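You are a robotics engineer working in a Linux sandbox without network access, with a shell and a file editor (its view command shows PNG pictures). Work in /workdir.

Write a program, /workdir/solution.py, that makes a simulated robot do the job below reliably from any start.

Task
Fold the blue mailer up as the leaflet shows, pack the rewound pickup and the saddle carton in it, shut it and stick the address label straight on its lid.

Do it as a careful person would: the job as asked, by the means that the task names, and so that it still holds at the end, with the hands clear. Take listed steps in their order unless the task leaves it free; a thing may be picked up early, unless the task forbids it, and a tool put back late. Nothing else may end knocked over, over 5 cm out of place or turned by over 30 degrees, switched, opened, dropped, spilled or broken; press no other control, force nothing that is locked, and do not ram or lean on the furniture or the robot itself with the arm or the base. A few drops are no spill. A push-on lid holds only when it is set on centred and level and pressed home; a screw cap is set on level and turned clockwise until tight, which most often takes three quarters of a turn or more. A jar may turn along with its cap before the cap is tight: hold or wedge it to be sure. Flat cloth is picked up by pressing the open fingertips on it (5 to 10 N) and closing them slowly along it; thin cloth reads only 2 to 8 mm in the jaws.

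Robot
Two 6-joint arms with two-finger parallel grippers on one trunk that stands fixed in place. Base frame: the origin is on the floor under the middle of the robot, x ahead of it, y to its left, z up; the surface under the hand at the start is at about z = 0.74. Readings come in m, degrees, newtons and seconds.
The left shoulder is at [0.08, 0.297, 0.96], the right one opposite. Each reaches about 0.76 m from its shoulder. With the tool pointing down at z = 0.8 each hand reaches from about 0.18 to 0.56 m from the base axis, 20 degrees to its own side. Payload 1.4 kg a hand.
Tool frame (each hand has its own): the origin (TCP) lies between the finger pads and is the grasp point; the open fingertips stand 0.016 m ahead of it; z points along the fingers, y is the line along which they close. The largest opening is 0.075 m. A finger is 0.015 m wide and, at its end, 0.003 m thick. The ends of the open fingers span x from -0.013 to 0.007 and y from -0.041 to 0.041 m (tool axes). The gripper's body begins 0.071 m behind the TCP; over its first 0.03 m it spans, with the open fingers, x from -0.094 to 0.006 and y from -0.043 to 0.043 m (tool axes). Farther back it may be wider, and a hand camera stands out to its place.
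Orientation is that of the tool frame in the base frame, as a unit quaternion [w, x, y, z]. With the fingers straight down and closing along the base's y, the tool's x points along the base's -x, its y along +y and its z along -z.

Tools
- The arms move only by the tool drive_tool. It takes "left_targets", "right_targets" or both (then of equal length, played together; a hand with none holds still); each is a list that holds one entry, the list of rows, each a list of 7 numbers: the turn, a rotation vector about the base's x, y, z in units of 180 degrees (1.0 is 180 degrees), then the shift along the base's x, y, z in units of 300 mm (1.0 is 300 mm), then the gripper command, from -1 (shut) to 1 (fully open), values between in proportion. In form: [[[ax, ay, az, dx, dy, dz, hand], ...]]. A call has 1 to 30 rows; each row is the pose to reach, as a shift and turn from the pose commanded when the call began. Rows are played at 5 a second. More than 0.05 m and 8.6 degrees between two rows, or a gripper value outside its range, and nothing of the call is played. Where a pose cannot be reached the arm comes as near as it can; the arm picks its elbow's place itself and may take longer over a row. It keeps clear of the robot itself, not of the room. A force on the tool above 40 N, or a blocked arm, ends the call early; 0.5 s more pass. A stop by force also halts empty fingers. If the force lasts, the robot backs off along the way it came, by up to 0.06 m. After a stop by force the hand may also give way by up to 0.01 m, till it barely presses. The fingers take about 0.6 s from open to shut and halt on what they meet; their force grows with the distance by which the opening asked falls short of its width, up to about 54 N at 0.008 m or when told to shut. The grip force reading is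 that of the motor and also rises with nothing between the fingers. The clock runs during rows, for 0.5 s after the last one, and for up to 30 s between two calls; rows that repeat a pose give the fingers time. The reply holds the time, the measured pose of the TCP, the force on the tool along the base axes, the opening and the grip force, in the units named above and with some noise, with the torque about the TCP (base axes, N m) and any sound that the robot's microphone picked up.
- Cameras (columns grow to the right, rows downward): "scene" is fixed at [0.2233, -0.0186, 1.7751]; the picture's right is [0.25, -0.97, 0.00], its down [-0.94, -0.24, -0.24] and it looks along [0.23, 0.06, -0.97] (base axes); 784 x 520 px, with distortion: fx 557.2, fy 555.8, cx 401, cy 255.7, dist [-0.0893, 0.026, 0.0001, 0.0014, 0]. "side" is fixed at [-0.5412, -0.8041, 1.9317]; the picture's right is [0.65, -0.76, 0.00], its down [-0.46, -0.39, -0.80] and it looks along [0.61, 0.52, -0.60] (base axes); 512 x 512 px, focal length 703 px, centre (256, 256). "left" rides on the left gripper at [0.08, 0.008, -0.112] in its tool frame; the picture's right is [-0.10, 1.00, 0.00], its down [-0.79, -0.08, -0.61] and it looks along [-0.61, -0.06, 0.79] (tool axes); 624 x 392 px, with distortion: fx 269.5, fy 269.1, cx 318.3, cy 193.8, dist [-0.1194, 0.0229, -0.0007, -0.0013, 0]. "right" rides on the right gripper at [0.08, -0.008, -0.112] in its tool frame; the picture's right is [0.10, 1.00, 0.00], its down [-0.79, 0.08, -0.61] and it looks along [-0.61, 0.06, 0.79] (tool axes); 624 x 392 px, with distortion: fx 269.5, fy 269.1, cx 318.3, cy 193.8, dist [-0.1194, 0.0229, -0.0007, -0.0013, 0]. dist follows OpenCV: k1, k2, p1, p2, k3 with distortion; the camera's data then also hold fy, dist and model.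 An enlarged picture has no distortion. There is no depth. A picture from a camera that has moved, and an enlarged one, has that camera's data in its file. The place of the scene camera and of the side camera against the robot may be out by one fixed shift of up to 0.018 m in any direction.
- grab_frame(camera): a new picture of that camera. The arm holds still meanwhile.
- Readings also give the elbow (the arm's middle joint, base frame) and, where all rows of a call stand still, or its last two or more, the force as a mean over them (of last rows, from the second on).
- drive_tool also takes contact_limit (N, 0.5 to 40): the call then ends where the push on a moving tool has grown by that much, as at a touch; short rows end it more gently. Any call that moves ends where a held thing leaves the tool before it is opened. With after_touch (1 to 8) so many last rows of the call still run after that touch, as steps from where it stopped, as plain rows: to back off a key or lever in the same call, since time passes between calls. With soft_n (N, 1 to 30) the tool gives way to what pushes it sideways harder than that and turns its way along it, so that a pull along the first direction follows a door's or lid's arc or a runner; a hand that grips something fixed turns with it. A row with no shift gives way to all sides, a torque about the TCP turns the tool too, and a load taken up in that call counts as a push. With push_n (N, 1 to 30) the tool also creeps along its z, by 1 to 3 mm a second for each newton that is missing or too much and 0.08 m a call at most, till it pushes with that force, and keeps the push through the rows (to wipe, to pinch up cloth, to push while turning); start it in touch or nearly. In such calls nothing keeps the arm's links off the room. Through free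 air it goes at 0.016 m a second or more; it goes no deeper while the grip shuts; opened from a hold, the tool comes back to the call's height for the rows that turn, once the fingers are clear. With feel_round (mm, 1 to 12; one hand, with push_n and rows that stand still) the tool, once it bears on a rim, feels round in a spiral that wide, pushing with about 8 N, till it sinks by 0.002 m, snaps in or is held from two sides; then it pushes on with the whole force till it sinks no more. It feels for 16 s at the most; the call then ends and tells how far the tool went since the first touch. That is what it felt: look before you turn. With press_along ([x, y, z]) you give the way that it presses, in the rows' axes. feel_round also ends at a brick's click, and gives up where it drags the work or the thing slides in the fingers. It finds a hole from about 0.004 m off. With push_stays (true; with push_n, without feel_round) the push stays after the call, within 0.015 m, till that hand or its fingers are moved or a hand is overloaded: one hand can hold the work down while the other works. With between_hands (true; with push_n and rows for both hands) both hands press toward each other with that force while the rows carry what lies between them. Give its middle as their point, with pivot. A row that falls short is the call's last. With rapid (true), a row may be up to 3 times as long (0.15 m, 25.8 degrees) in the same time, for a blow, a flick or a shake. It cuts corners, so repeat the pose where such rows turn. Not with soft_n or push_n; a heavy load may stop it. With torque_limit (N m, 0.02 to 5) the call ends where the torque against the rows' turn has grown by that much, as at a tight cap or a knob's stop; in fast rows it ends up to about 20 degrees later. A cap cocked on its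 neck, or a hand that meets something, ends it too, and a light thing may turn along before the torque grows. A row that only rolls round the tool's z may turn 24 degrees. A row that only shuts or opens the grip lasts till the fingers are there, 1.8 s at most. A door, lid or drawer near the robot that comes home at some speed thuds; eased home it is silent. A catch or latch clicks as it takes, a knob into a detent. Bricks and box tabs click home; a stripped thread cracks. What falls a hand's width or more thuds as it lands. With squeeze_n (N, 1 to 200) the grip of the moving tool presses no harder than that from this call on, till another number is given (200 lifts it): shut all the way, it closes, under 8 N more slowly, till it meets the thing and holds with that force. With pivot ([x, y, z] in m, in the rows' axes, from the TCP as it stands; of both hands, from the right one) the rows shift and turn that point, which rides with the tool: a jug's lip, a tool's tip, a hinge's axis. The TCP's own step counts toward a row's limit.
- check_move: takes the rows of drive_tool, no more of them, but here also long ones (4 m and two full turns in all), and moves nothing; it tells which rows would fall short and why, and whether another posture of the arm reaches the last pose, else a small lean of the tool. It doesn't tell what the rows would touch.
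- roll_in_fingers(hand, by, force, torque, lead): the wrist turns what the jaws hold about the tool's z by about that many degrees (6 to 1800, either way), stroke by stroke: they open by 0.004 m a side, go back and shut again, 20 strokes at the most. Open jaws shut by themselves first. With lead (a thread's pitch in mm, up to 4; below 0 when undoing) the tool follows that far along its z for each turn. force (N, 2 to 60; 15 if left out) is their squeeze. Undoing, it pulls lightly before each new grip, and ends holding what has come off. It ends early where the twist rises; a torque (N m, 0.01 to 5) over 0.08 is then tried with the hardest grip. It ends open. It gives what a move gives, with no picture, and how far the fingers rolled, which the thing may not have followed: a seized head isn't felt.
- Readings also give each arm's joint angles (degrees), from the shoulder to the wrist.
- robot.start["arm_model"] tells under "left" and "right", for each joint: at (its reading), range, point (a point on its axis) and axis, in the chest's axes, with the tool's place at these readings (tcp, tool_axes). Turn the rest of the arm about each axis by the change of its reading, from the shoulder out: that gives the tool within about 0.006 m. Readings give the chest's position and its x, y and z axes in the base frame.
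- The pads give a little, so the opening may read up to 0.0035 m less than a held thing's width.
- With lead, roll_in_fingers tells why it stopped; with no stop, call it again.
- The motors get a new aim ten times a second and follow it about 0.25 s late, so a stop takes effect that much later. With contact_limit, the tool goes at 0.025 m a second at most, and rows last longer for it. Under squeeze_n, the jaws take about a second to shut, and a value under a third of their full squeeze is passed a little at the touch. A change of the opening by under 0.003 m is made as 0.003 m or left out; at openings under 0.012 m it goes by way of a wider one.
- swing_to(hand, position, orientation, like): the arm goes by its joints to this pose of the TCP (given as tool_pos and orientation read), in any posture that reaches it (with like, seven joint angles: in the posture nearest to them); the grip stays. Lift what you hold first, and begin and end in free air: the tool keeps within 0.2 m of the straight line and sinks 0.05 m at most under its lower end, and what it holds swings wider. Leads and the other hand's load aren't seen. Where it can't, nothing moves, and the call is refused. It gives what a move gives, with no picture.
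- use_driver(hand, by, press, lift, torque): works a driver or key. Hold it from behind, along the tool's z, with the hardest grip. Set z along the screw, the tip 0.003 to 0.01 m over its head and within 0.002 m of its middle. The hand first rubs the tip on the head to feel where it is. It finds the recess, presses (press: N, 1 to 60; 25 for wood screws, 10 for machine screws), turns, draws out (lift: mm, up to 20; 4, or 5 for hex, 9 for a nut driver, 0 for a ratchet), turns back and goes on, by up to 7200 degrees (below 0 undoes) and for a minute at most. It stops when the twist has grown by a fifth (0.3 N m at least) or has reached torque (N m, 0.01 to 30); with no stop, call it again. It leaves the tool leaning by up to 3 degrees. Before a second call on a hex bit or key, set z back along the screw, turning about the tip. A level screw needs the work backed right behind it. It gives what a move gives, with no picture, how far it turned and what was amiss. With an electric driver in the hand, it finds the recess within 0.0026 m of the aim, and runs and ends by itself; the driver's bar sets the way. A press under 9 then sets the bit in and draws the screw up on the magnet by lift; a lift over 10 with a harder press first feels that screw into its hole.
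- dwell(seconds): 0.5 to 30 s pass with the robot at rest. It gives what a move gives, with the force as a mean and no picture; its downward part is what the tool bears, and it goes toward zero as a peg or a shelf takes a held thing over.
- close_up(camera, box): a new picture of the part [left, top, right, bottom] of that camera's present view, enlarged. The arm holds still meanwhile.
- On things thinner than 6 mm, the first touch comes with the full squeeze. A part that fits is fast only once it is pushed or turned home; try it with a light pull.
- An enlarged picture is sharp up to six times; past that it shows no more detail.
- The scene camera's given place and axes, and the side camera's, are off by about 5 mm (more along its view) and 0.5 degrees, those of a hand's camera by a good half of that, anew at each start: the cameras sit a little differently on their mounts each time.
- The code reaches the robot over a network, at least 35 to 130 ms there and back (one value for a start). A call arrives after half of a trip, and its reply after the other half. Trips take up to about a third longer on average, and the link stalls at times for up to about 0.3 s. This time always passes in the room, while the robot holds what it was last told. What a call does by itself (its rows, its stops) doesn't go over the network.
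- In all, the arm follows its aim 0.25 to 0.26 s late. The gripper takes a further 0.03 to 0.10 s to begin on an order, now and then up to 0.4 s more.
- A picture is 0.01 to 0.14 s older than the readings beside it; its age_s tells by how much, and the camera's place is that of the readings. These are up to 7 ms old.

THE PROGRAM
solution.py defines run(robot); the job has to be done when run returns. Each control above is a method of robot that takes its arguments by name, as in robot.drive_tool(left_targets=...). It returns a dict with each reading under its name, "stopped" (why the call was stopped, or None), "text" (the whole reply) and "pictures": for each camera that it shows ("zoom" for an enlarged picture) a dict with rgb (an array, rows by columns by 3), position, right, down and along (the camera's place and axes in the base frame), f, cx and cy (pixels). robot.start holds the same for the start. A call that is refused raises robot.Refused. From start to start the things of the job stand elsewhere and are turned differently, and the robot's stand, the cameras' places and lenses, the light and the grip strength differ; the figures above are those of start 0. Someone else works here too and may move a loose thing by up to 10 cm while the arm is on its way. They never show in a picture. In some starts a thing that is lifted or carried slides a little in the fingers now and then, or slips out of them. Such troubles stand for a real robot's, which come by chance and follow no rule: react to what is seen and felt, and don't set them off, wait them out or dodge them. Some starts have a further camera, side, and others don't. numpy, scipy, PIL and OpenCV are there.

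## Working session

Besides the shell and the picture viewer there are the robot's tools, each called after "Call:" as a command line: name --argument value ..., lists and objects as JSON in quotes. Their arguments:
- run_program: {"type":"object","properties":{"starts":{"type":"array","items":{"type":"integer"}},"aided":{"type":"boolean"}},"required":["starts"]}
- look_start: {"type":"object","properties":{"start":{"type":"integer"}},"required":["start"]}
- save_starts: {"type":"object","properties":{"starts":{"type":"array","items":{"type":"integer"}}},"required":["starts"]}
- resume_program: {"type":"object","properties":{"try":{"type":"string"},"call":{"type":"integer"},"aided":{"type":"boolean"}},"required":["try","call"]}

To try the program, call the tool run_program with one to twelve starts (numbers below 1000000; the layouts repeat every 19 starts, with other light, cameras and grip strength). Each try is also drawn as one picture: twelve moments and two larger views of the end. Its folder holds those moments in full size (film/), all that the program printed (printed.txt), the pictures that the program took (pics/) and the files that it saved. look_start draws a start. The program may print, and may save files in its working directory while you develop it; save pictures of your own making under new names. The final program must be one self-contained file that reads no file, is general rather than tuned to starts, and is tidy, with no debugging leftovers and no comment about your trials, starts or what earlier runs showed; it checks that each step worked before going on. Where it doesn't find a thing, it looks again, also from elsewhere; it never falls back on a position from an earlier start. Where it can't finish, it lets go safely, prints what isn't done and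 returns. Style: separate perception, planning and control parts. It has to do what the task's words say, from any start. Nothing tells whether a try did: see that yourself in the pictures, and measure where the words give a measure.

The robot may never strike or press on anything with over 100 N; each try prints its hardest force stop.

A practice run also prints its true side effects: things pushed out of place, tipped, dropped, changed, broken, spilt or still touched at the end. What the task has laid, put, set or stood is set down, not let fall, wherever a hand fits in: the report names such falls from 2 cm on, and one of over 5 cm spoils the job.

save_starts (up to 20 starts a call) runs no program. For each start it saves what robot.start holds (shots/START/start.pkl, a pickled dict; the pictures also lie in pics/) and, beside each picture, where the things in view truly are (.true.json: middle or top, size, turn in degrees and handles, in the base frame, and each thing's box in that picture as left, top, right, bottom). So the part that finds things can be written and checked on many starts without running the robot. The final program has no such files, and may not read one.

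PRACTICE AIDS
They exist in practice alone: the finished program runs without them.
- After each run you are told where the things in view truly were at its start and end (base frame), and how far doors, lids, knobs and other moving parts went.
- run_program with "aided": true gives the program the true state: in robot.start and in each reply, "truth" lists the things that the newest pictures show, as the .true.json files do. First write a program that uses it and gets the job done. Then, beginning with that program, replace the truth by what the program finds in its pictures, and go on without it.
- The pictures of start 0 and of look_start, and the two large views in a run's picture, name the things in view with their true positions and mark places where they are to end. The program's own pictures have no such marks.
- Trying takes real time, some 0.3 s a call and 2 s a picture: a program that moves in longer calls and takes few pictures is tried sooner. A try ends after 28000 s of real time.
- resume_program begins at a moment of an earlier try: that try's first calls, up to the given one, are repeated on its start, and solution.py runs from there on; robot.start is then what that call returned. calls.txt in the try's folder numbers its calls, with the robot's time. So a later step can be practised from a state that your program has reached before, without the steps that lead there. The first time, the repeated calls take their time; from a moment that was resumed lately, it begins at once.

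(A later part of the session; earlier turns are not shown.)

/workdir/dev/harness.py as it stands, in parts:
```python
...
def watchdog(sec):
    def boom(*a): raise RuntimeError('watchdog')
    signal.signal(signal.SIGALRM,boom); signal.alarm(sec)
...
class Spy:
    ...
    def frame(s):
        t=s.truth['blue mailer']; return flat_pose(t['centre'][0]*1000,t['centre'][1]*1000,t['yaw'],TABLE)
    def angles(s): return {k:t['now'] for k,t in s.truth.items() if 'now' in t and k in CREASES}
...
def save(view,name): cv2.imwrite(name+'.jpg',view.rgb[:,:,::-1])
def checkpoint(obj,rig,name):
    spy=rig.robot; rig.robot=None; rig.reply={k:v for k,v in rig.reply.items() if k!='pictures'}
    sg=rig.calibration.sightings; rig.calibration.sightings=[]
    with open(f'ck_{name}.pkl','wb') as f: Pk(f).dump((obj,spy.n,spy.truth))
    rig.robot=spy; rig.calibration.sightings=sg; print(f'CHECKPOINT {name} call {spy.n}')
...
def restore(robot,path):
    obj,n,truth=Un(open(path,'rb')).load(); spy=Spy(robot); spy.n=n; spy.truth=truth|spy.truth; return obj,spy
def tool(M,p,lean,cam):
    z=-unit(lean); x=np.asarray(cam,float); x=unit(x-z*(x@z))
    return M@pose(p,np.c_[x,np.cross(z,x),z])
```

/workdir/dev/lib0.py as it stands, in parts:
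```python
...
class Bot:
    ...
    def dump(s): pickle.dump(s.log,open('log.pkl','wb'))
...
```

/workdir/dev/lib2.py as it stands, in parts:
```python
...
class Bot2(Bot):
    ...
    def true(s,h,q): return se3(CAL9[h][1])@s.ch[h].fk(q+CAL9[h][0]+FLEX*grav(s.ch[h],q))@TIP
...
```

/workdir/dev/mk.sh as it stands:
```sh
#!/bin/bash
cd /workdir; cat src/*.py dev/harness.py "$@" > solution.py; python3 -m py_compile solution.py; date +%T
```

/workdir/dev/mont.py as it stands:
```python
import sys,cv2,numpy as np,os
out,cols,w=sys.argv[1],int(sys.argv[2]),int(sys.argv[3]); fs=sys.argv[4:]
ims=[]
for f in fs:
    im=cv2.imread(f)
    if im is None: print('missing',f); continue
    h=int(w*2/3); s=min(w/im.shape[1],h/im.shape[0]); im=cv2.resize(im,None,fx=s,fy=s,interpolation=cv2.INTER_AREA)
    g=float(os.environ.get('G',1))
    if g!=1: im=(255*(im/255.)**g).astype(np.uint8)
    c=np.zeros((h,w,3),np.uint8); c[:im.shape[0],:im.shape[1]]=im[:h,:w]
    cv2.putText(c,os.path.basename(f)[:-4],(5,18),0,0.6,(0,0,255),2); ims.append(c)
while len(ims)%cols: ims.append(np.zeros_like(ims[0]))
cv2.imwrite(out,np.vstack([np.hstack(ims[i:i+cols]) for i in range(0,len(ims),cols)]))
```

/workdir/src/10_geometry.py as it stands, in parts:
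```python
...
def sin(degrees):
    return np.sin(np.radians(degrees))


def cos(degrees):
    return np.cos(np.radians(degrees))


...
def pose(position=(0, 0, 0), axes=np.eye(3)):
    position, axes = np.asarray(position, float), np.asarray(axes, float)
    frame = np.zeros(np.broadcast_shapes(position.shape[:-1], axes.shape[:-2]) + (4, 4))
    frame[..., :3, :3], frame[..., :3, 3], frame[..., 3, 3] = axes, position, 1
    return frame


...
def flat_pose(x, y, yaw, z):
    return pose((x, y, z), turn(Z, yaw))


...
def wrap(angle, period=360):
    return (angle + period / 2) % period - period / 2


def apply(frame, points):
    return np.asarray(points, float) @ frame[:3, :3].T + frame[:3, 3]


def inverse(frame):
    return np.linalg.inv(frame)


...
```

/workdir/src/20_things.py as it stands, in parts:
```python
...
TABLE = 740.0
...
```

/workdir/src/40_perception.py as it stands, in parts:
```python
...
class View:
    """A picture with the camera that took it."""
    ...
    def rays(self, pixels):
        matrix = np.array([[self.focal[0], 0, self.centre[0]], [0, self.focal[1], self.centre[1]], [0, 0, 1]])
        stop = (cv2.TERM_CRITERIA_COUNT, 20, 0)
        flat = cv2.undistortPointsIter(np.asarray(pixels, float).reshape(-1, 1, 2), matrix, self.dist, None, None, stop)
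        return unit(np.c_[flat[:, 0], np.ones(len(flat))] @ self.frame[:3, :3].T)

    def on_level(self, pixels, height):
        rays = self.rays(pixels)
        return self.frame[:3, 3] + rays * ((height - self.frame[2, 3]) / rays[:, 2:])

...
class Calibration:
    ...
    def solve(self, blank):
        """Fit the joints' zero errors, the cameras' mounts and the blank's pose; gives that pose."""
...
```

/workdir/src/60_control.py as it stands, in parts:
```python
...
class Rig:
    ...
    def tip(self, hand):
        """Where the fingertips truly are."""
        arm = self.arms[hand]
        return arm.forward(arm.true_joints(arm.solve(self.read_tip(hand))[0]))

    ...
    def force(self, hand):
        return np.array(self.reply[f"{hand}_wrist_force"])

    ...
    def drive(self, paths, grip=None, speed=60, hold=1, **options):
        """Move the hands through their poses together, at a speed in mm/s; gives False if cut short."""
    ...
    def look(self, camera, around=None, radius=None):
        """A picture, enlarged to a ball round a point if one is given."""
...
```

```bash
cd /workdir; cat > dev/e10.py <<'E'
def run(robot):
    watchdog(600)
    (rig,M),spy=restore(robot,'/workdir/runs/011_start10/ck_b.pkl'); rig.robot=spy; rig.reply=robot.start
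    op=40
    def lf(x,z,lean,y=25):
        T=tool(M,[x,y,z],[-np.tan(np.radians(lean)),0,1],[0,-1,0])
        s=np.sign(T[:3,1]@M[:3,0]); return T@pose((0,s*op/2,0))
    def rp(t):
        T=rig.tip('left'); s=np.sign(T[:3,1]@M[:3,0]); p=apply(inverse(M)@T,(0,-s*op/2,0)); a=spy.angles()
        print(f'[{spy.n}] {t:10s}',p,'F',inverse(M)[:3,:3]@rig.force('left'),[round(a['left '+k],1) for k in ('outer','top','inner')],apply(inverse(M),spy.frame()[:3,3])[:2])
    rig.look('left')
    for a,r,lean in ((15,103,20),(20,103,30),(25,100,40),(28,92,45),(30,85,45)):
        rig.drive({'left':[lf(-83.3-r*cos(a),r*sin(a),lean)]},speed=25); rp(f'a{a}')
    save(rig.look('left'),'h0')
    rig.drive({'left':[lf(-150,15,45)]},speed=25); rp('low')
    rig.drive({'left':[lf(-135,6,45)]},speed=25); rp('in')
    save(rig.look('left'),'h1')
    checkpoint((rig,M),rig,'c')
    def face(a,r=48,o=1.3): return lf(-83.3-r*cos(a)-o*sin(a),1.3+r*sin(a)-o*cos(a),max(50-a*0.3,30))
    cur=8
    for top in (20,30,45,60):
        rig.drive({'left':[face(a) for a in np.arange(cur,top+1,3)]+[face(top)]},speed=30); rp(f'push{top}')
        cur=8
        rig.drive({'left':[face(a) for a in np.arange(top,cur-1,-3)]},speed=30); rp(f'back')
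    save(rig.look('left'),'h2'); save(rig.look('scene',apply(M,(-50,0,0)),200),'s2')
    for s in (5,30):
        rig.reply=rig.robot.dwell(seconds=s); rp('wait')
    checkpoint((rig,M),rig,'d')
E
dev/mk.sh dev/cal.py dev/e10.py
```

```text
20:16:44
```

Call:
resume_program --try "011_start10" --call 53 --aided true

```text
start 10: the program ran to its end; ended at 157 s after 22 calls; force stops 0; side effects: ret box is still touched; ret box left inner is still touched; picture: runs/012_start10/film.png
truly, at the start (base frame, m): blue mailer middle [0.341, -0.142, 0.741], turned -83.0 degrees; rewound pickup middle [0.349, 0.169, 0.748], turned 118.0 degrees; blue mailer inside top [0.345, -0.142, 0.743], turned -83.0 degrees; saddle carton middle [0.472, 0.221, 0.748], turned 7.0 degrees; address label middle [0.416, -0.404, 0.815], turned -108.0 degrees; blue mailer right wall top middle [0.358, -0.286, 0.741], turned to -0.0 degrees (shut 90.0, open 0.0); blue mailer right inner wall middle [0.362, -0.317, 0.741], turned to -0.0 degrees (shut 90.0, open 0.0); blue mailer right outer wall middle [0.355, -0.254, 0.741], turned to -0.0 degrees (shut 90.0, open 0.0); blue mailer right back ear middle [0.432, -0.234, 0.741], turned to 0.0 degrees (shut 90.0, open 0.0); blue mailer right front ear middle [0.275, -0.253, 0.741], turned to -0.0 degrees (shut 90.0, open 0.0); label feeder middle [0.457, -0.417, 0.777], turned -108.0 degrees; blue mailer left inner wall middle [0.32, 0.033, 0.741], turned to -0.0 degrees (shut 90.0, open 0.0); blue mailer left wall top middle [0.324, 0.002, 0.741], turned to -0.0 degrees (shut 90.0, open 0.0); blue mailer right lid wing middle [0.511, -0.216, 0.741], turned to 0.0 degrees (shut 90.0, open 0.0); blue mailer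 back wall middle [0.421, -0.133, 0.741], turned to -0.0 degrees (shut 90.0, open 0.0); blue mailer front wall middle [0.262, -0.152, 0.741], turned to 0.0 degrees (shut 90.0, open 0.0)
truly, at the end (base frame, m): blue mailer middle [0.341, -0.142, 0.741], turned -83.0 degrees; rewound pickup middle [0.349, 0.169, 0.748], turned 118.0 degrees; blue mailer inside top [0.345, -0.141, 0.743], turned -83.0 degrees; saddle carton middle [0.472, 0.221, 0.748], turned 7.0 degrees; address label middle [0.416, -0.404, 0.815], turned -108.0 degrees; blue mailer left wall top middle [0.325, -0.002, 0.764], turned to 12.6 degrees (shut 90.0, open 0.0); blue mailer left outer wall middle [0.328, -0.032, 0.752], turned to 20.5 degrees (shut 90.0, open 0.0); blue mailer left inner wall middle [0.322, 0.024, 0.782], turned to 2.3 degrees (shut 90.0, open 0.0); blue mailer left back ear middle [0.408, -0.031, 0.742], turned to 0.0 degrees (shut 90.0, open 0.0); blue mailer right outer wall middle [0.355, -0.253, 0.741], turned to 0.0 degrees (shut 90.0, open 0.0); blue mailer back wall middle [0.422, -0.132, 0.741], turned to 0.0 degrees (shut 90.0, open 0.0); blue mailer front wall middle [0.262, -0.151, 0.742], turned to 0.0 degrees (shut 90.0, open 0.0); blue mailer right back ear middle [0.432, -0.234, 0.742], turned to 0.0 degrees (shut 90.0, open 0.0); blue mailer right front ear middle [0.275, -0.253, 0.742], turned to 0.0 degrees (shut 90.0, open 0.0); blue mailer right wall top middle [0.358, -0.286, 0.742], turned to -0.0 degrees (shut 90.0, open 0.0); blue mailer left front ear middle [0.251, -0.049, 0.742], turned to 0.0 degrees (shut 90.0, open 0.0)
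truly, parts that move: blue mailer right wall top turns from 90 (shut) to 0 (open) degrees: -0 at the start, -0 to -0 on the way, -0 at the end; blue mailer right inner wall turns from 90 (shut) to 0 (open) degrees: -0 at the start, -0 to -0 on the way, -0 at the end; blue mailer right outer wall turns from 90 (shut) to 0 (open) degrees: -0 at the start, -0 to -0 on the way, 0 at the end; blue mailer right back ear turns from 90 (shut) to 0 (open) degrees: 0 at the start, 0 to 0 on the way, 0 at the end; blue mailer right front ear turns from 90 (shut) to 0 (open) degrees: -0 at the start, -0 to -0 on the way, 0 at the end; blue mailer left inner wall turns from 90 (shut) to 0 (open) degrees: -0 at the start, -0 to 15.1 on the way, 2.3 at the end; blue mailer left wall top turns from 90 (shut) to 0 (open) degrees: -0 at the start, -0 to 29.3 on the way, 12.6 at the end; blue mailer right lid wing turns from 90 (shut) to 0 (open) degrees: 0 at the start, 0 to 0 on the way, 0 at the end
[55] a15        [-198.    25.5   20. ] F [-1.4  2.1 -0.8] [6.6, 4.6, 4.1] [5.8 8.4]
[56] a20        [-194.5   23.5   27.4] F [-2.  -0.6 -1.3] [8.7, 7.0, 6.3] [5.8 8.4]
[57] a25        [-182.1   21.5   34.7] F [-0.4  1.4 -0.9] [14.3, 9.4, 8.4] [5.8 8.4]
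[58] a28        [-175.9   21.4   37.5] F [-3.4  0.6  2.3] [9.4, 16.7, 14.8] [5.8 8.4]
[59] a30        [-171.8   21.    35.8] F [-6.1 -1.9  2.9] [2.8, 29.3, 15.1] [5.8 8.4]
[61] low        [-155.8   24.7   11.6] F [-1.5 -1.   1.4] [8.5, 20.7, 6.6] [5.8 8.4]
[62] in         [-139.8   23.3    3.5] F [-2.8 -1.3  1.1] [10.4, 20.9, 6.9] [5.8 8.4]
CHECKPOINT c call 63
[64] push20     [-134.4   23.5    8.6] F [-1.1 -0.1 -2.4] [13.8, 22.0, 7.4] [5.8 8.4]
[65] back       [-133.1   23.9    4.2] F [-1.  -0.8  0.6] [11.7, 21.2, 7.0] [5.8 8.4]
[66] push30     [-131.5   22.7   15.1] F [-0.3  1.2 -4.2] [21.4, 19.5, 5.5] [5.8 8.4]
[67] back       [-132.1   25.3    6.2] F [-0.  -0.2  0.3] [14.7, 19.0, 5.9] [5.8 8.4]
[68] push45     [-128.3   22.8   24. ] F [-1.9 -0.3 -1.9] [30.8, 17.2, 3.6] [5.8 8.4]
[69] back       [-131.3   25.2    7.1] F [-0.   0.7  1.2] [17.9, 15.4, 3.7] [5.8 8.4]
[70] push60     [-117.1   22.9   35.7] F [-2.3 -0.9 -1.3] [46.9, 13.1, 2.4] [5.8 8.4]
[71] back       [-129.5   26.1    8.6] F [0.7 1.1 1.4] [20.9, 12.7, 2.4] [5.8 8.4]
[74] wait       [-129.6   26.     8.4] F [ 0.2 -0.4  1.6] [20.8, 12.7, 2.4] [5.8 8.4]
[75] wait       [-130.3   25.6    7.8] F [0.2 0.3 0. ] [20.5, 12.6, 2.3] [5.8 8.4]
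CHECKPOINT d call 75
```

```bash
cd /workdir; G=0.7 python3 dev/mont.py /tmp/b.png 2 624 runs/012_start10/{h0,h1,h2,s2}.jpg
cat > dev/e11.py <<'E'
def run(robot):
    watchdog(600)
    (rig,M),spy=restore(robot,'/workdir/runs/012_start10/ck_d.pkl'); rig.robot=spy; rig.reply=robot.start
    op=40
    def lf(x,z,lean,y=0):
        T=tool(M,[x,y,z],[-np.tan(np.radians(lean)),0,1],[0,-1,0])
        s=np.sign(T[:3,1]@M[:3,0]); return T@pose((0,s*op/2,0))
    def rp(t):
        T=rig.tip('left'); s=np.sign(T[:3,1]@M[:3,0]); p=apply(inverse(M)@T,(0,-s*op/2,0)); a=spy.angles()
        print(f'[{spy.n}] {t:10s}',p,'F',inverse(M)[:3,:3]@rig.force('left'),[round(a['left '+k],1) for k in ('outer','top','inner')],apply(inverse(M),spy.frame()[:3,3])[:2])
    rig.look('scene')
    rig.drive({'left':[lf(-150,15,55),lf(-235,40,55)]},speed=60); rp('out')
    op=0
    rig.drive({'left':[lf(-235,10,58)]},speed=60,grip={'left':0}); rp('out')
    rig.drive({'left':[lf(-140,4,58)]},speed=60); rp('in')
    def face(a,r=48,o=3): return lf(-83.3-r*cos(a)-o*sin(a),1.3+r*sin(a)-o*cos(a),58)
    cur=8
    for top in (45,60,75,90,110,130):
        rig.drive({'left':[face(a) for a in np.arange(cur,top+1,3)]+[face(top)]},speed=50,hold=3); rp(f'push{top}')
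        rig.drive({'left':[face(a) for a in np.arange(top,cur-1,-3)]},speed=50); rp(f'back')
        if top==90: save(rig.look('scene',apply(M,(-50,0,0)),200),'s2')
    for s in (5,30):
        rig.reply=rig.robot.dwell(seconds=s); rp('wait')
    save(rig.look('left'),'h2')
    checkpoint((rig,M),rig,'e')
E
dev/mk.sh dev/cal.py dev/e11.py
```

```text
20:18:28
```

Call:
resume_program --try "012_start10" --call 75 --aided true

```text
start 10: the program ran to its end; ended at 228 s after 20 calls; force stops 0; side effects: ret box is still touched; picture: runs/013_start10/film.png
truly, at the start (base frame, m): blue mailer middle [0.341, -0.142, 0.741], turned -83.0 degrees; rewound pickup middle [0.349, 0.169, 0.748], turned 118.0 degrees; blue mailer inside top [0.345, -0.142, 0.743], turned -83.0 degrees; saddle carton middle [0.472, 0.221, 0.748], turned 7.0 degrees; address label middle [0.416, -0.404, 0.815], turned -108.0 degrees; blue mailer right wall top middle [0.358, -0.286, 0.741], turned to -0.0 degrees (shut 90.0, open 0.0); blue mailer right inner wall middle [0.362, -0.317, 0.741], turned to -0.0 degrees (shut 90.0, open 0.0); blue mailer right outer wall middle [0.355, -0.254, 0.741], turned to -0.0 degrees (shut 90.0, open 0.0); blue mailer right back ear middle [0.432, -0.234, 0.741], turned to 0.0 degrees (shut 90.0, open 0.0); blue mailer right front ear middle [0.275, -0.253, 0.741], turned to -0.0 degrees (shut 90.0, open 0.0); label feeder middle [0.457, -0.417, 0.777], turned -108.0 degrees; blue mailer left inner wall middle [0.32, 0.033, 0.741], turned to -0.0 degrees (shut 90.0, open 0.0); blue mailer left wall top middle [0.324, 0.002, 0.741], turned to -0.0 degrees (shut 90.0, open 0.0); blue mailer right lid wing middle [0.511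, -0.216, 0.741], turned to 0.0 degrees (shut 90.0, open 0.0); blue mailer back wall middle [0.421, -0.133, 0.741], turned to -0.0 degrees (shut 90.0, open 0.0); blue mailer front wall middle [0.262, -0.152, 0.741], turned to 0.0 degrees (shut 90.0, open 0.0)
truly, at the end (base frame, m): blue mailer middle [0.342, -0.141, 0.741], turned -83.0 degrees; rewound pickup middle [0.349, 0.169, 0.748], turned 118.0 degrees; blue mailer inside top [0.345, -0.141, 0.743], turned -83.0 degrees; saddle carton middle [0.472, 0.221, 0.748], turned 7.0 degrees; address label middle [0.416, -0.404, 0.815], turned -108.0 degrees; blue mailer left outer wall middle [0.33, -0.045, 0.767], turned to 61.6 degrees (shut 90.0, open 0.0); blue mailer left wall top middle [0.328, -0.03, 0.796], turned to 11.9 degrees (shut 90.0, open 0.0); blue mailer left inner wall middle [0.327, -0.022, 0.826], turned to 2.1 degrees (shut 90.0, open 0.0); blue mailer right outer wall middle [0.355, -0.253, 0.742], turned to 0.0 degrees (shut 90.0, open 0.0); blue mailer back wall middle [0.422, -0.132, 0.741], turned to 0.0 degrees (shut 90.0, open 0.0); blue mailer front wall middle [0.262, -0.151, 0.742], turned to 0.0 degrees (shut 90.0, open 0.0); blue mailer left back ear middle [0.408, -0.03, 0.742], turned to 0.0 degrees (shut 90.0, open 0.0); blue mailer left front ear middle [0.251, -0.049, 0.742], turned to 0.0 degrees (shut 90.0, open 0.0); blue mailer right back ear middle [0.432, -0.234, 0.742], turned to 0.0 degrees (shut 90.0, open 0.0); blue mailer right front ear middle [0.275, -0.252, 0.742], turned to 0.0 degrees (shut 90.0, open 0.0); blue mailer right wall top middle [0.359, -0.285, 0.742], turned to -0.0 degrees (shut 90.0, open 0.0)
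truly, parts that move: blue mailer right wall top turns from 90 (shut) to 0 (open) degrees: -0 at the start, -0 to -0 on the way, -0 at the end; blue mailer right inner wall turns from 90 (shut) to 0 (open) degrees: -0 at the start, -0 to -0 on the way, -0 at the end; blue mailer right outer wall turns from 90 (shut) to 0 (open) degrees: -0 at the start, -0 to -0 on the way, 0 at the end; blue mailer right back ear turns from 90 (shut) to 0 (open) degrees: 0 at the start, 0 to 0 on the way, 0 at the end; blue mailer right front ear turns from 90 (shut) to 0 (open) degrees: -0 at the start, -0 to -0 on the way, 0 at the end; blue mailer left inner wall turns from 90 (shut) to 0 (open) degrees: -0 at the start, -0 to 15.1 on the way, 2.1 at the end; blue mailer left wall top turns from 90 (shut) to 0 (open) degrees: -0 at the start, -0 to 29.3 on the way, 11.9 at the end; blue mailer right lid wing turns from 90 (shut) to 0 (open) degrees: 0 at the start, 0 to 0 on the way, 0 at the end
[77] out        [-233.1   -0.5   37.5] F [ 0.3  0.5 -1.4] [20.0, 12.4, 2.3] [5.8 8.4]
[78] out        [-234.5   -0.9   10.1] F [ 1.1 -1.1 -1.7] [20.0, 12.4, 2.3] [5.8 8.4]
[79] in         [-141.5   -1.5    4.5] F [-1.2 -0.3  1.3] [21.8, 12.7, 2.5] [5.8 8.4]
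[80] push45     [-123.    -0.8   27.7] F [-1.3  0.9 -1.6] [36.1, 12.9, 2.7] [5.8 8.4]
[81] back       [-131.6   -1.7    6.2] F [-0.5 -1.4  1.1] [25.3, 13.8, 3.0] [5.8 8.4]
[82] push60     [-116.6   -1.2   31.9] F [-2.1 -0.2 -0.9] [44.0, 12.0, 2.2] [5.8 8.4]
[83] back       [-131.4   -0.1    6.8] F [ 0.  -0.6  1.8] [25.7, 13.6, 2.9] [5.8 8.4]
[84] push75     [-105.9   -2.    35.7] F [-2.2 -0.  -2.5] [57.3, 11.9, 2.1] [5.8 8.4]
[85] back       [-130.8   -1.4    5.2] F [-0.5 -0.1  1.4] [26.6, 12.0, 2.1] [5.8 8.4]
[86] push90     [-93.5  -2.1  41.5] F [-2.1 -1.2 -0.7] [76.2, 12.0, 2.2] [5.8 8.4]
[87] back       [-131.    -1.1    7.4] F [-0.2  0.   0.2] [35.8, 12.0, 2.2] [5.8 8.4]
[89] push110    [-74.6  -1.1  44.2] F [-3.1 -0.6  1.9] [101.2, 11.9, 2.2] [5.8 8.4]
[90] back       [-131.1   -1.9    4.6] F [ 0.5 -1.1  1.1] [49.4, 11.9, 2.2] [4.8 8.5]
[91] push130    [-59.2  -0.5  38.5] F [-2.4 -0.2  2.6] [122.4, 11.9, 2.1] [4.8 8.5]
[92] back       [-130.5   -1.1    5.8] F [-0.7 -0.5  1.9] [61.6, 11.9, 2.1] [4.8 8.5]
[93] wait       [-130.4   -1.     5.8] F [ 0.3 -1.1  1.6] [61.6, 11.9, 2.1] [4.8 8.5]
[94] wait       [-130.8   -0.5    5.8] F [ 0.4 -0.2  1. ] [61.6, 11.9, 2.1] [4.9 9.5]
CHECKPOINT e call 95
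```

View /tmp/b.png

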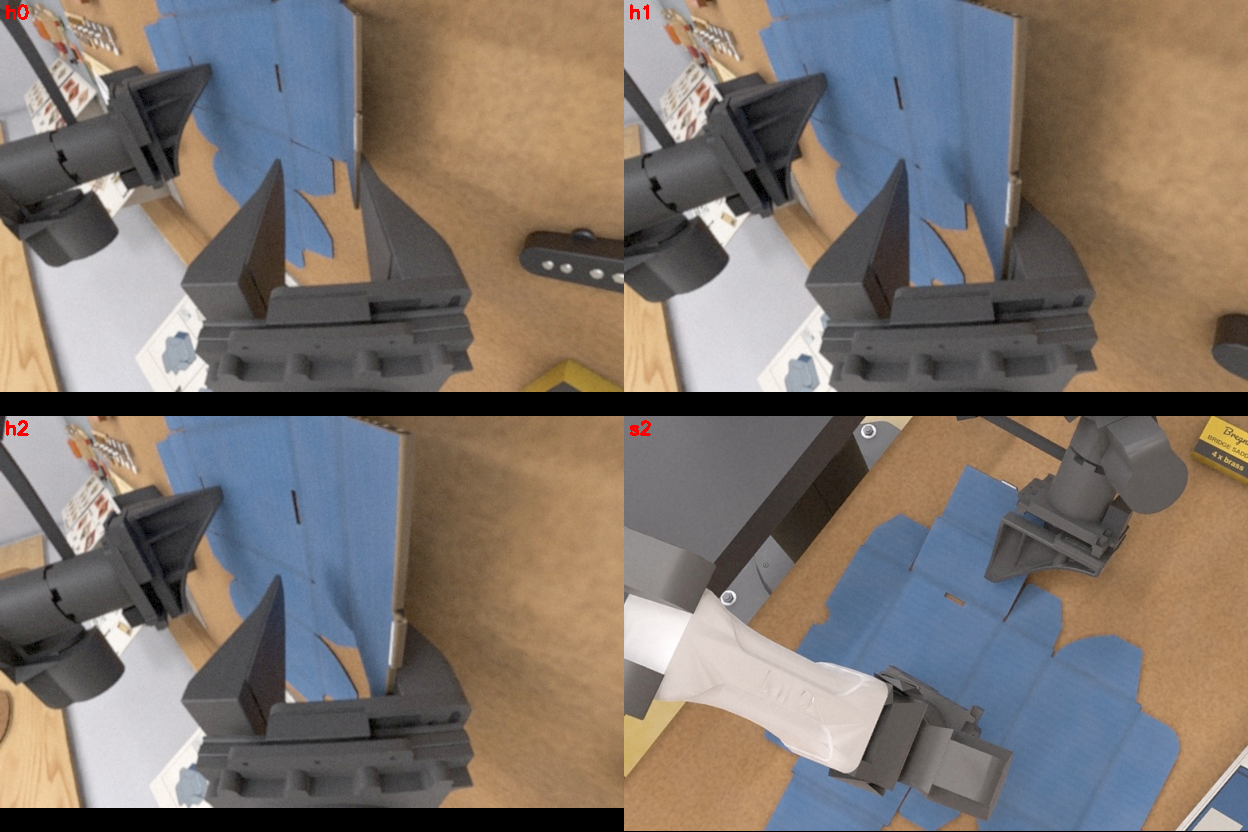

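```bash
cd /workdir
cat > dev/e12.py <<'E'
def run(robot):
    watchdog(600)
    (rig,M),spy=restore(robot,'/workdir/runs/013_start10/ck_e.pkl'); rig.robot=spy; rig.reply=robot.start
    op=0
    def lf(x,z,lean,y=0): return tool(M,[x,y,z],[-np.tan(np.radians(lean)),0,1],[0,-1,0])
    def rp(t):
        p=(inverse(M)@rig.tip('left'))[:3,3]; a=spy.angles()
        print(f'[{spy.n}] {t:10s}',p,'F',inverse(M)[:3,:3]@rig.force('left'),[round(a['left '+k],1) for k in ('outer','top','inner')],apply(inverse(M),spy.frame()[:3,3])[:2])
    pin=lambda x,z: tool(M,[x,0,z],[0.25,0.0,1],[0,-1,0])
    rig.drive({'right':[pin(30,20),pin(68,20),pin(68,-15)]})
    rig.look('scene')
    def face(a,r=48,o=3): return lf(-83.3-r*cos(a)-o*sin(a),1.3+r*sin(a)-o*cos(a),50)
    cur=25
    for top,wait in ((130,20),(130,0),(130,0),(145,0),(160,0),(175,0),(190,0),(190,10)):
        rig.drive({'left':[face(a) for a in np.arange(cur,top+1,3)]+[face(top)]},speed=80,hold=3); rp(f'push{top}')
        if wait: rig.reply=rig.robot.dwell(seconds=wait); rp('wait')
        if top==175: save(rig.look('left'),'h1')
        rig.drive({'left':[face(a) for a in np.arange(top,cur-1,-3)]},speed=80); rp(f'back')
    for s in (5,30):
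        rig.reply=rig.robot.dwell(seconds=s); rp('wait')
    save(rig.look('left'),'h2')
    checkpoint((rig,M),rig,'f')
E
dev/mk.sh dev/cal.py dev/e12.py
```

```text
20:20:49
```

Call:
resume_program --try "013_start10" --call 95 --aided true

```text
start 10: the program ran to its end; ended at 338 s after 24 calls; force stops 0; side effects: ret box is still touched; picture: runs/014_start10/film.png
truly, at the start (base frame, m): blue mailer middle [0.341, -0.142, 0.741], turned -83.0 degrees; rewound pickup middle [0.349, 0.169, 0.748], turned 118.0 degrees; blue mailer inside top [0.345, -0.142, 0.743], turned -83.0 degrees; saddle carton middle [0.472, 0.221, 0.748], turned 7.0 degrees; address label middle [0.416, -0.404, 0.815], turned -108.0 degrees; blue mailer right wall top middle [0.358, -0.286, 0.741], turned to -0.0 degrees (shut 90.0, open 0.0); blue mailer right inner wall middle [0.362, -0.317, 0.741], turned to -0.0 degrees (shut 90.0, open 0.0); blue mailer right outer wall middle [0.355, -0.254, 0.741], turned to -0.0 degrees (shut 90.0, open 0.0); blue mailer right back ear middle [0.432, -0.234, 0.741], turned to 0.0 degrees (shut 90.0, open 0.0); blue mailer right front ear middle [0.275, -0.253, 0.741], turned to -0.0 degrees (shut 90.0, open 0.0); label feeder middle [0.457, -0.417, 0.777], turned -108.0 degrees; blue mailer left inner wall middle [0.32, 0.033, 0.741], turned to -0.0 degrees (shut 90.0, open 0.0); blue mailer left wall top middle [0.324, 0.002, 0.741], turned to -0.0 degrees (shut 90.0, open 0.0); blue mailer right lid wing middle [0.511, -0.216, 0.741], turned to 0.0 degrees (shut 90.0, open 0.0); blue mailer back wall middle [0.421, -0.133, 0.741], turned to -0.0 degrees (shut 90.0, open 0.0); blue mailer front wall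 middle [0.262, -0.152, 0.741], turned to 0.0 degrees (shut 90.0, open 0.0)
truly, at the end (base frame, m): blue mailer middle [0.345, -0.151, 0.741], turned -84.0 degrees; rewound pickup middle [0.349, 0.169, 0.748], turned 118.0 degrees; blue mailer inside top [0.349, -0.151, 0.743], turned -84.0 degrees; saddle carton middle [0.472, 0.221, 0.748], turned 7.0 degrees; address label middle [0.416, -0.404, 0.815], turned -108.0 degrees; blue mailer right outer wall middle [0.356, -0.263, 0.742], turned to 0.6 degrees (shut 90.0, open 0.0); blue mailer left outer wall middle [0.335, -0.065, 0.771], turned to 84.2 degrees (shut 90.0, open 0.0); blue mailer left wall top middle [0.335, -0.063, 0.803], turned to 11.7 degrees (shut 90.0, open 0.0); blue mailer right wall top middle [0.36, -0.295, 0.742], turned to -0.1 degrees (shut 90.0, open 0.0); blue mailer right back ear middle [0.434, -0.244, 0.742], turned to 0.0 degrees (shut 90.0, open 0.0); blue mailer right front ear middle [0.277, -0.261, 0.742], turned to 0.0 degrees (shut 90.0, open 0.0); blue mailer left inner wall middle [0.336, -0.067, 0.834], turned to 2.0 degrees (shut 90.0, open 0.0); blue mailer left front ear middle [0.255, -0.058, 0.742], turned to 0.2 degrees (shut 90.0, open 0.0); blue mailer left back ear middle [0.412, -0.041, 0.742], turned to 0.3 degrees (shut 90.0, open 0.0); blue mailer back wall middle [0.425, -0.142, 0.741], turned to 0.0 degrees (shut 90.0, open 0.0); blue mailer front wall middle [0.265, -0.159, 0.742], turned to 0.0 degrees (shut 90.0, open 0.0)
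truly, parts that move: blue mailer right wall top turns from 90 (shut) to 0 (open) degrees: -0 at the start, -0.1 to -0 on the way, -0.1 at the end; blue mailer right inner wall turns from 90 (shut) to 0 (open) degrees: -0 at the start, -0.1 to -0 on the way, -0.1 at the end; blue mailer right outer wall turns from 90 (shut) to 0 (open) degrees: -0 at the start, -0 to 0.7 on the way, 0.6 at the end; blue mailer right back ear turns from 90 (shut) to 0 (open) degrees: 0 at the start, 0 to 0 on the way, 0 at the end; blue mailer right front ear turns from 90 (shut) to 0 (open) degrees: -0 at the start, -0 to -0 on the way, 0 at the end; blue mailer left inner wall turns from 90 (shut) to 0 (open) degrees: -0 at the start, -0 to 3 on the way, 2 at the end; blue mailer left wall top turns from 90 (shut) to 0 (open) degrees: -0 at the start, -0 to 13.8 on the way, 11.7 at the end; blue mailer right lid wing turns from 90 (shut) to 0 (open) degrees: 0 at the start, 0 to 0 on the way, 0 at the end
[98] push130    [-59.2  -0.7  39. ] F [-2.8 -1.9  0.5] [122.8, 11.9, 2.1] [4.9 9.5]
[99] wait       [-58.2  -0.6  38.6] F [-3.2 -0.7  1.2] [124.2, 11.9, 2.1] [4.9 9.5]
[100] back       [-125.5   -0.1   18.6] F [ 1.1 -0.5  1. ] [72.7, 11.9, 2.1] [4.9 9.5]
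[101] push130    [-58.8  -0.2  39.9] F [-2.6  0.2  1.6] [122.5, 11.8, 2.1] [4.9 9.5]
[102] back       [-126.5    0.8   19.5] F [ 1.3 -0.2  2.5] [72.7, 11.8, 2.1] [4.9 9.5]
[103] push130    [-59.4  -0.9  40. ] F [-2.6 -0.8  2. ] [122.0, 11.8, 2.1] [4.9 9.5]
[104] back       [-126.7    2.3   20.2] F [ 0.3 -1.1 -0.3] [72.7, 11.8, 2.1] [4.9 9.5]
[105] push145    [-48.6  -0.3  32.3] F [-2.3 -0.7  2.1] [138.7, 11.8, 2.1] [4.9 9.5]
[106] back       [-127.3   -0.9   18.7] F [0.3 0.8 1. ] [76.6, 11.8, 2.0] [4.9 9.5]
[107] push160    [-46.3  -0.1  29.6] F [-10.7  -4.6   8.1] [141.3, 11.8, 2.0] [5.9 9.4]
[108] back       [-127.4    0.8   19.2] F [ 0.7  0.7 -0.3] [79.6, 11.8, 2.0] [5.9 9.4]
[109] push175    [-40.9   1.   28.6] F [-13.2  -2.2  12.5] [141.6, 11.8, 2.0] [11.   9.8]
[111] back       [-128.3    1.4   19.9] F [1.1 0.1 0.2] [81.6, 11.8, 2.0] [11.   9.8]
[112] push190    [-39.7  -1.3  25.9] F [-15.9  -3.3  15.2] [141.8, 11.8, 2.0] [15.  10.3]
[113] back       [-126.3   -1.3   21. ] F [ 1.  -0.5  0.9] [82.8, 11.7, 2.0] [15.  10.3]
[114] push190    [-41.2  -1.9  24.2] F [-15.9  -2.5  14.7] [141.8, 11.7, 2.0] [15.  10.3]
[115] wait       [-40.8  -1.7  24.3] F [-14.9  -2.1  13.7] [141.7, 11.7, 2.0] [16.2 11.2]
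[116] back       [-125.4    0.4   20.8] F [ 1.  -0.9  0.3] [84.2, 11.7, 2.0] [16.2 11.2]
[117] wait       [-125.6    0.3   20.7] F [0.1 0.4 1.6] [84.2, 11.7, 2.0] [16.2 11.2]
[118] wait       [-126.3    0.3   19.5] F [ 0.3 -0.3  1.8] [84.2, 11.7, 2.0] [15.2 11.3]
CHECKPOINT f call 119
```

```bash
cd /workdir
cat > /tmp/t.py <<'E'
exec(''.join(open(f'/workdir/src/{n}').read() for n in sorted(__import__('os').listdir('/workdir/src'))))
import pickle,json,glob
np.set_printoptions(precision=0,suppress=True,linewidth=200)
T={}
for s in range(19):
    t={}
    for f in glob.glob(f'shots/{s}/pics/*.true.json'):
        d=json.load(open(f)); d=d if isinstance(d,list) else d.get('things',d)
        for x in d: t[x['name']]=x
    g=lambda n: np.r_[np.array(t[n]['centre'][:2])*1000,t[n]['yaw']]
    M=flat_pose(*g('blue mailer'),TABLE); r=lambda n: np.r_[apply(inverse(M),[*g(n)[:2],0])[:2],wrap(g(n)[2]-g('blue mailer')[2],180)]
    st=pickle.load(open(f'shots/{s}/start.pkl','rb'))
    print(s,'M',g('blue mailer'),'pick',r('rewound pickup'),'cart',r('saddle carton'),'label',g('address label'),r('address label')[:2],'cam',np.array(st['pictures']['scene']['position'])*1000)
    T[s]={n:g(n) for n in ('blue mailer','rewound pickup','saddle carton','address label')}
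pickle.dump(T,open('dev/layouts.pkl','wb'))
print(st['arm_model']['left']['range'],st['arm_model']['right']['range'])
E
python3 /tmp/t.py
```

```text
0 M [357. 103. -51.] pick [-189.  198.   64.] cart [-55. 350. -10.] label [ 498. -269.  -68.] [ 378. -125.] cam [ 223.  -19. 1775.]
1 M [305. -59. -92.] pick [-273.  -74.   36.] cart [-181.  190.  -50.] label [ 454. -279.  -86.] [215. 157.] cam [  27. -271. 1719.]
2 M [294.  69. -58.] pick [-142.  310.   45.] cart [-60. 300.  18.] label [ 398. -275.  -72.] [347. -94.] cam [ 229.   13. 1746.]
3 M [ 355. -138.  -66.] pick [-290.   58.   12.] cart [-211.  226.  -73.] label [ 341. -446.  -94.] [ 276. -138.] cam [  -5.  -14. 2157.]
4 M [249. -65. -64.] pick [-275.  123.  -77.] cart [-196.  275.   38.] label [ 377. -342.  -82.] [305.  -6.] cam [ 101. -222. 1724.]
5 M [334. 133. -96.] pick [-142.  113.    5.] cart [-176.  233.   82.] label [ 502. -212.  -93.] [326. 203.] cam [ 170.  -18. 1727.]
6 M [ 386. -112.  -69.] pick [-295.   89.   64.] cart [-198.  180.   39.] label [ 448. -360. -127.] [254. -31.] cam [ 214. -179. 1752.]
7 M [234. -15. -70.] pick [-278.  231.   81.] cart [-224.  344.  -67.] label [ 423. -294.  -74.] [327.  82.] cam [  85.  -24. 1736.]
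8 M [258. -54. -79.] pick [-305.   36.  -37.] cart [-189.  182.  -44.] label [ 431. -236.  -83.] [212. 135.] cam [ 153.  -38. 1722.]
9 M [ 307.   11. -108.] pick [-257.  -54.  -75.] cart [-213.  100.   26.] label [ 476. -243. -107.] [189. 239.] cam [  92.   34. 1714.]
10 M [ 341. -142.  -83.] pick [-308.   46.   21.] cart [-344.  174.  -90.] label [ 416. -404. -108.] [269.  43.] cam [ 530. -203. 1738.]
11 M [ 271. -125.  -92.] pick [-211.  193.  -58.] cart [-281.   35.  -32.] label [ 349. -418.  -95.] [290.  88.] cam [ 160. -318. 1703.]
12 M [ 347.  -46. -111.] pick [-229.  -42.  -60.] cart [-172. -161.  -85.] label [ 451. -280. -110.] [181. 181.] cam [   4.  -23. 2057.]
13 M [ 339.  -41. -117.] pick [-159.  157.  -66.] cart [-242.  102.  -21.] label [ 531. -350.  -70.] [188. 311.] cam [ 250. -172. 1701.]
14 M [ 235.  -54. -108.] pick [-207.  -88.  -79.] cart [-310.  121.  -60.] label [ 396. -363.  -69.] [244. 249.] cam [ 109. -229. 1718.]
15 M [312.  57. -84.] pick [-178.  220.   32.] cart [-283.  166.   88.] label [ 431. -232.  -78.] [300.  88.] cam [ 191.  -37. 1702.]
16 M [361. -71. -62.] pick [-230.  202.   63.] cart [-325.  124.   45.] label [ 531. -311.  -76.] [292.  37.] cam [ -67. -144. 2034.]
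17 M [ 303.  -25. -128.] pick [-307.   -4.  -41.] cart [-259.   90.   -7.] label [ 324. -438.  -97.] [313. 271.] cam [ 105.  226. 1805.]
18 M [257. -76. -87.] pick [-297.  -29.   -3.] cart [-260.  257.  -10.] label [ 420. -252. -108.] [184. 154.] cam [ 206.   63. 1745.]
[[-148.0, 173.0], [-88.0, 118.0], [0.0, 0.0], [2.0, 175.0], [-88.0, 88.0], [2.0, 178.0], [-118.0, 118.0]] [[-148.0, 173.0], [-88.0, 118.0], [0.0, 0.0], [2.0, 175.0], [-88.0, 88.0], [2.0, 178.0], [-118.0, 118.0]]
```

```bash
cd /workdir; cat > /tmp/t.py <<'E'
exec(''.join(open(f'/workdir/src/{n}').read() for n in sorted(__import__('os').listdir('/workdir/src'))))
import pickle,json,glob
np.set_printoptions(precision=0,suppress=True,linewidth=200)
st=pickle.load(open('shots/0/start.pkl','rb')); a=View(st['pictures']['scene']); b=View(st['pictures']['side'])
def tri(p,q):
    A=0;B=0
    for v,x in ((a,p),(b,q)):
        d=v.rays([x])[0]; P=np.eye(3)-np.outer(d,d); A=A+P; B=B+P@v.frame[:3,3]
    return np.linalg.solve(A,B)
print(tri((580,43),(418,203)),tri((518,186),(383,285)),a.on_level([(319,115),(518,186),(641,213),(650,129)],740),b.on_level([(295,143)],960))
ims=[]
for s in (1,4,7,8,11,14):
    st=pickle.load(open(f'shots/{s}/start.pkl','rb'))
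    ims.append(np.asarray(st['pictures'].get('side',st['pictures']['scene'])['rgb'])[:512,:512,::-1])
cv2.imwrite('/tmp/a.png',np.vstack([np.hstack(ims[:3]),np.hstack(ims[3:])]))
E
python3 /tmp/t.py
```

```text
[ 829. -165.  996.] [ 657. -158.  826.] [[ 719.  282.  740.]
 [ 668. -145.  740.]
 [ 674. -395.  740.]
 [ 862. -388.  740.]] [[936. 298. 960.]]
```

View /tmp/a.png

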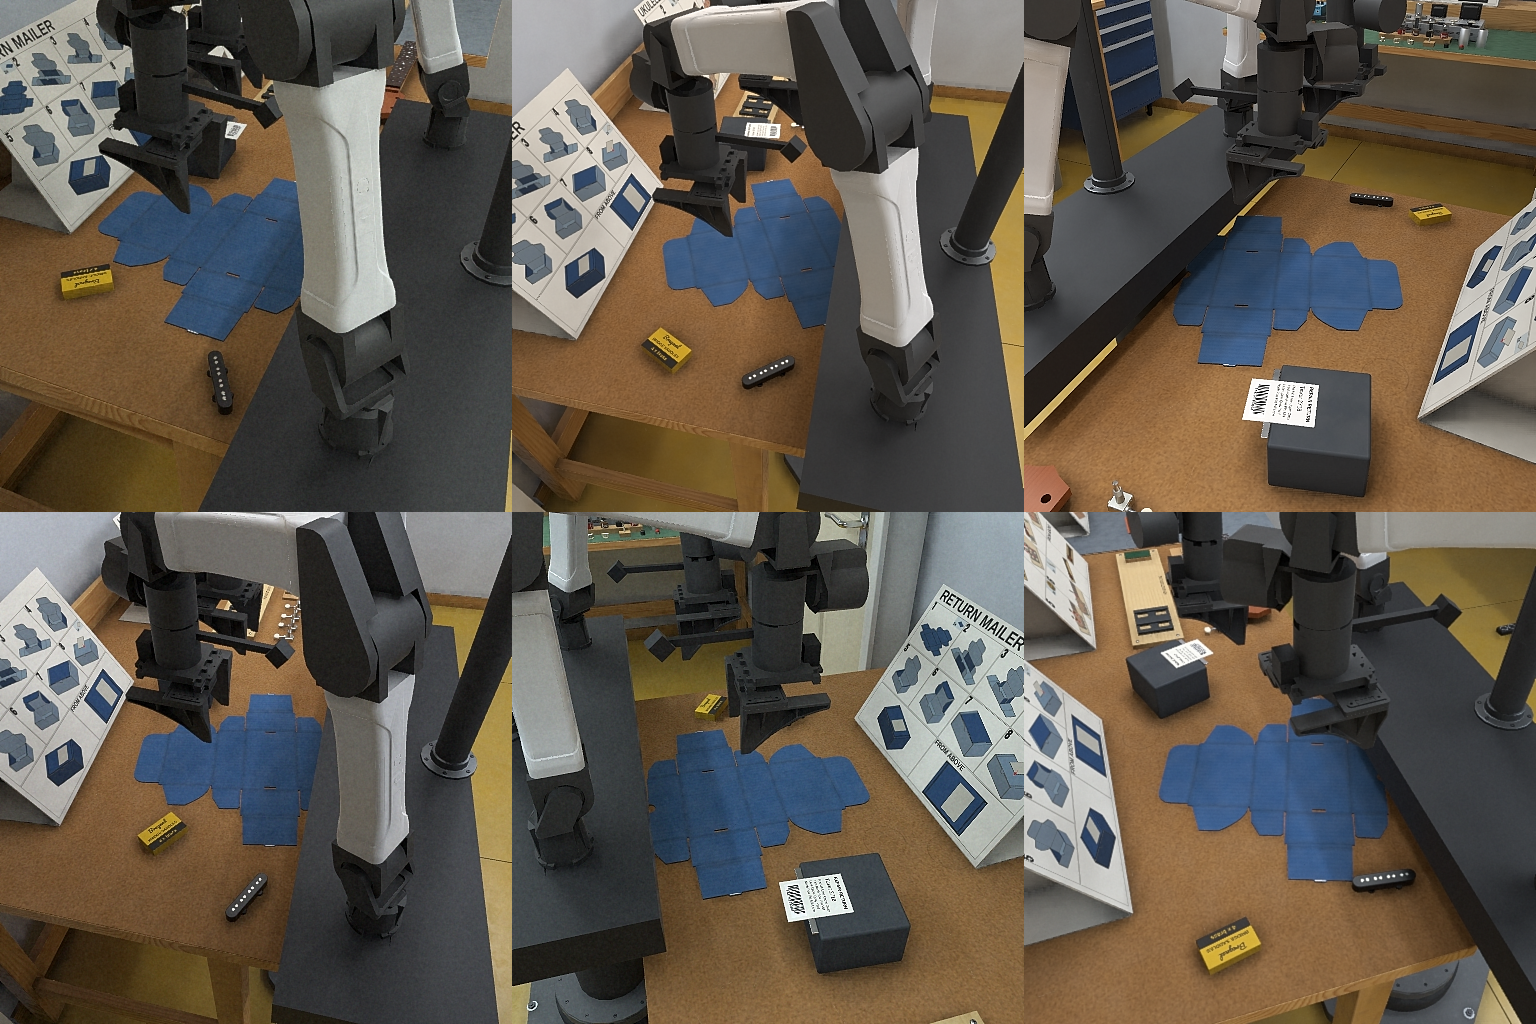

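```bash
cd /workdir; cat > dev/e13.py <<'E'
def run(robot):
    watchdog(600)
    (rig,M),spy=restore(robot,'/workdir/runs/014_start10/ck_f.pkl'); rig.robot=spy; rig.reply=robot.start
    M=M@pose((9.5,2.9,0))
    def lf(x,z,lean,y=0): return tool(M,[x,y,z],[-np.tan(np.radians(lean)),0,1],[0,-1,0])
    def rp(t):
        p=(inverse(M)@rig.tip('left'))[:3,3]; a=spy.angles()
        print(f'[{spy.n}] {t:10s}',p,'F',inverse(M)[:3,:3]@rig.force('left'),[round(a['left '+k],1) for k in ('outer','top','inner')],apply(inverse(M),spy.frame()[:3,3])[:2])
    pin=lambda x,z,l=0.25: tool(M,[x,0,z],[l,0.0,1],[0,-1,0])
    rig.drive({'right':[pin(60,20),pin(70,20,.7),pin(70,-12,.7)]})
    rig.look('scene')
    rig.drive({'left':[lf(-170,40,40),lf(-170,150,10),lf(-55,150,0),lf(-55,112,0)]},speed=80); rp('in')
    def face(a,r=112): return lf(-83.3-r*cos(a),4+r*sin(a),0)
    for top in (85,75,60,45,30,15,-3):
        rig.drive({'left':[face(top)]},speed=60,hold=3); rp(f'push{top}')
        if top in (45,):
            rig.drive({'left':[face(a) for a in (60,80,100)]},speed=60,hold=3); rp(f'back')
            rig.drive({'left':[face(a) for a in (80,60,45)]},speed=60)
    rig.drive({'left':[face(a) for a in (20,40,60,80,100)]},speed=60,hold=3); rp(f'back')
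    rig.drive({'left':[face(a) for a in (80,60,40,20,-3)]},speed=60,hold=3); rig.reply=rig.robot.dwell(seconds=20); rp(f'again')
    rig.drive({'left':[face(a) for a in (20,40,60,80,100)]},speed=60,hold=3); rp(f'back')
    rig.reply=rig.robot.dwell(seconds=20); rp(f'wait')
E
dev/mk.sh dev/cal.py dev/e13.py
```

```text
20:29:13
```

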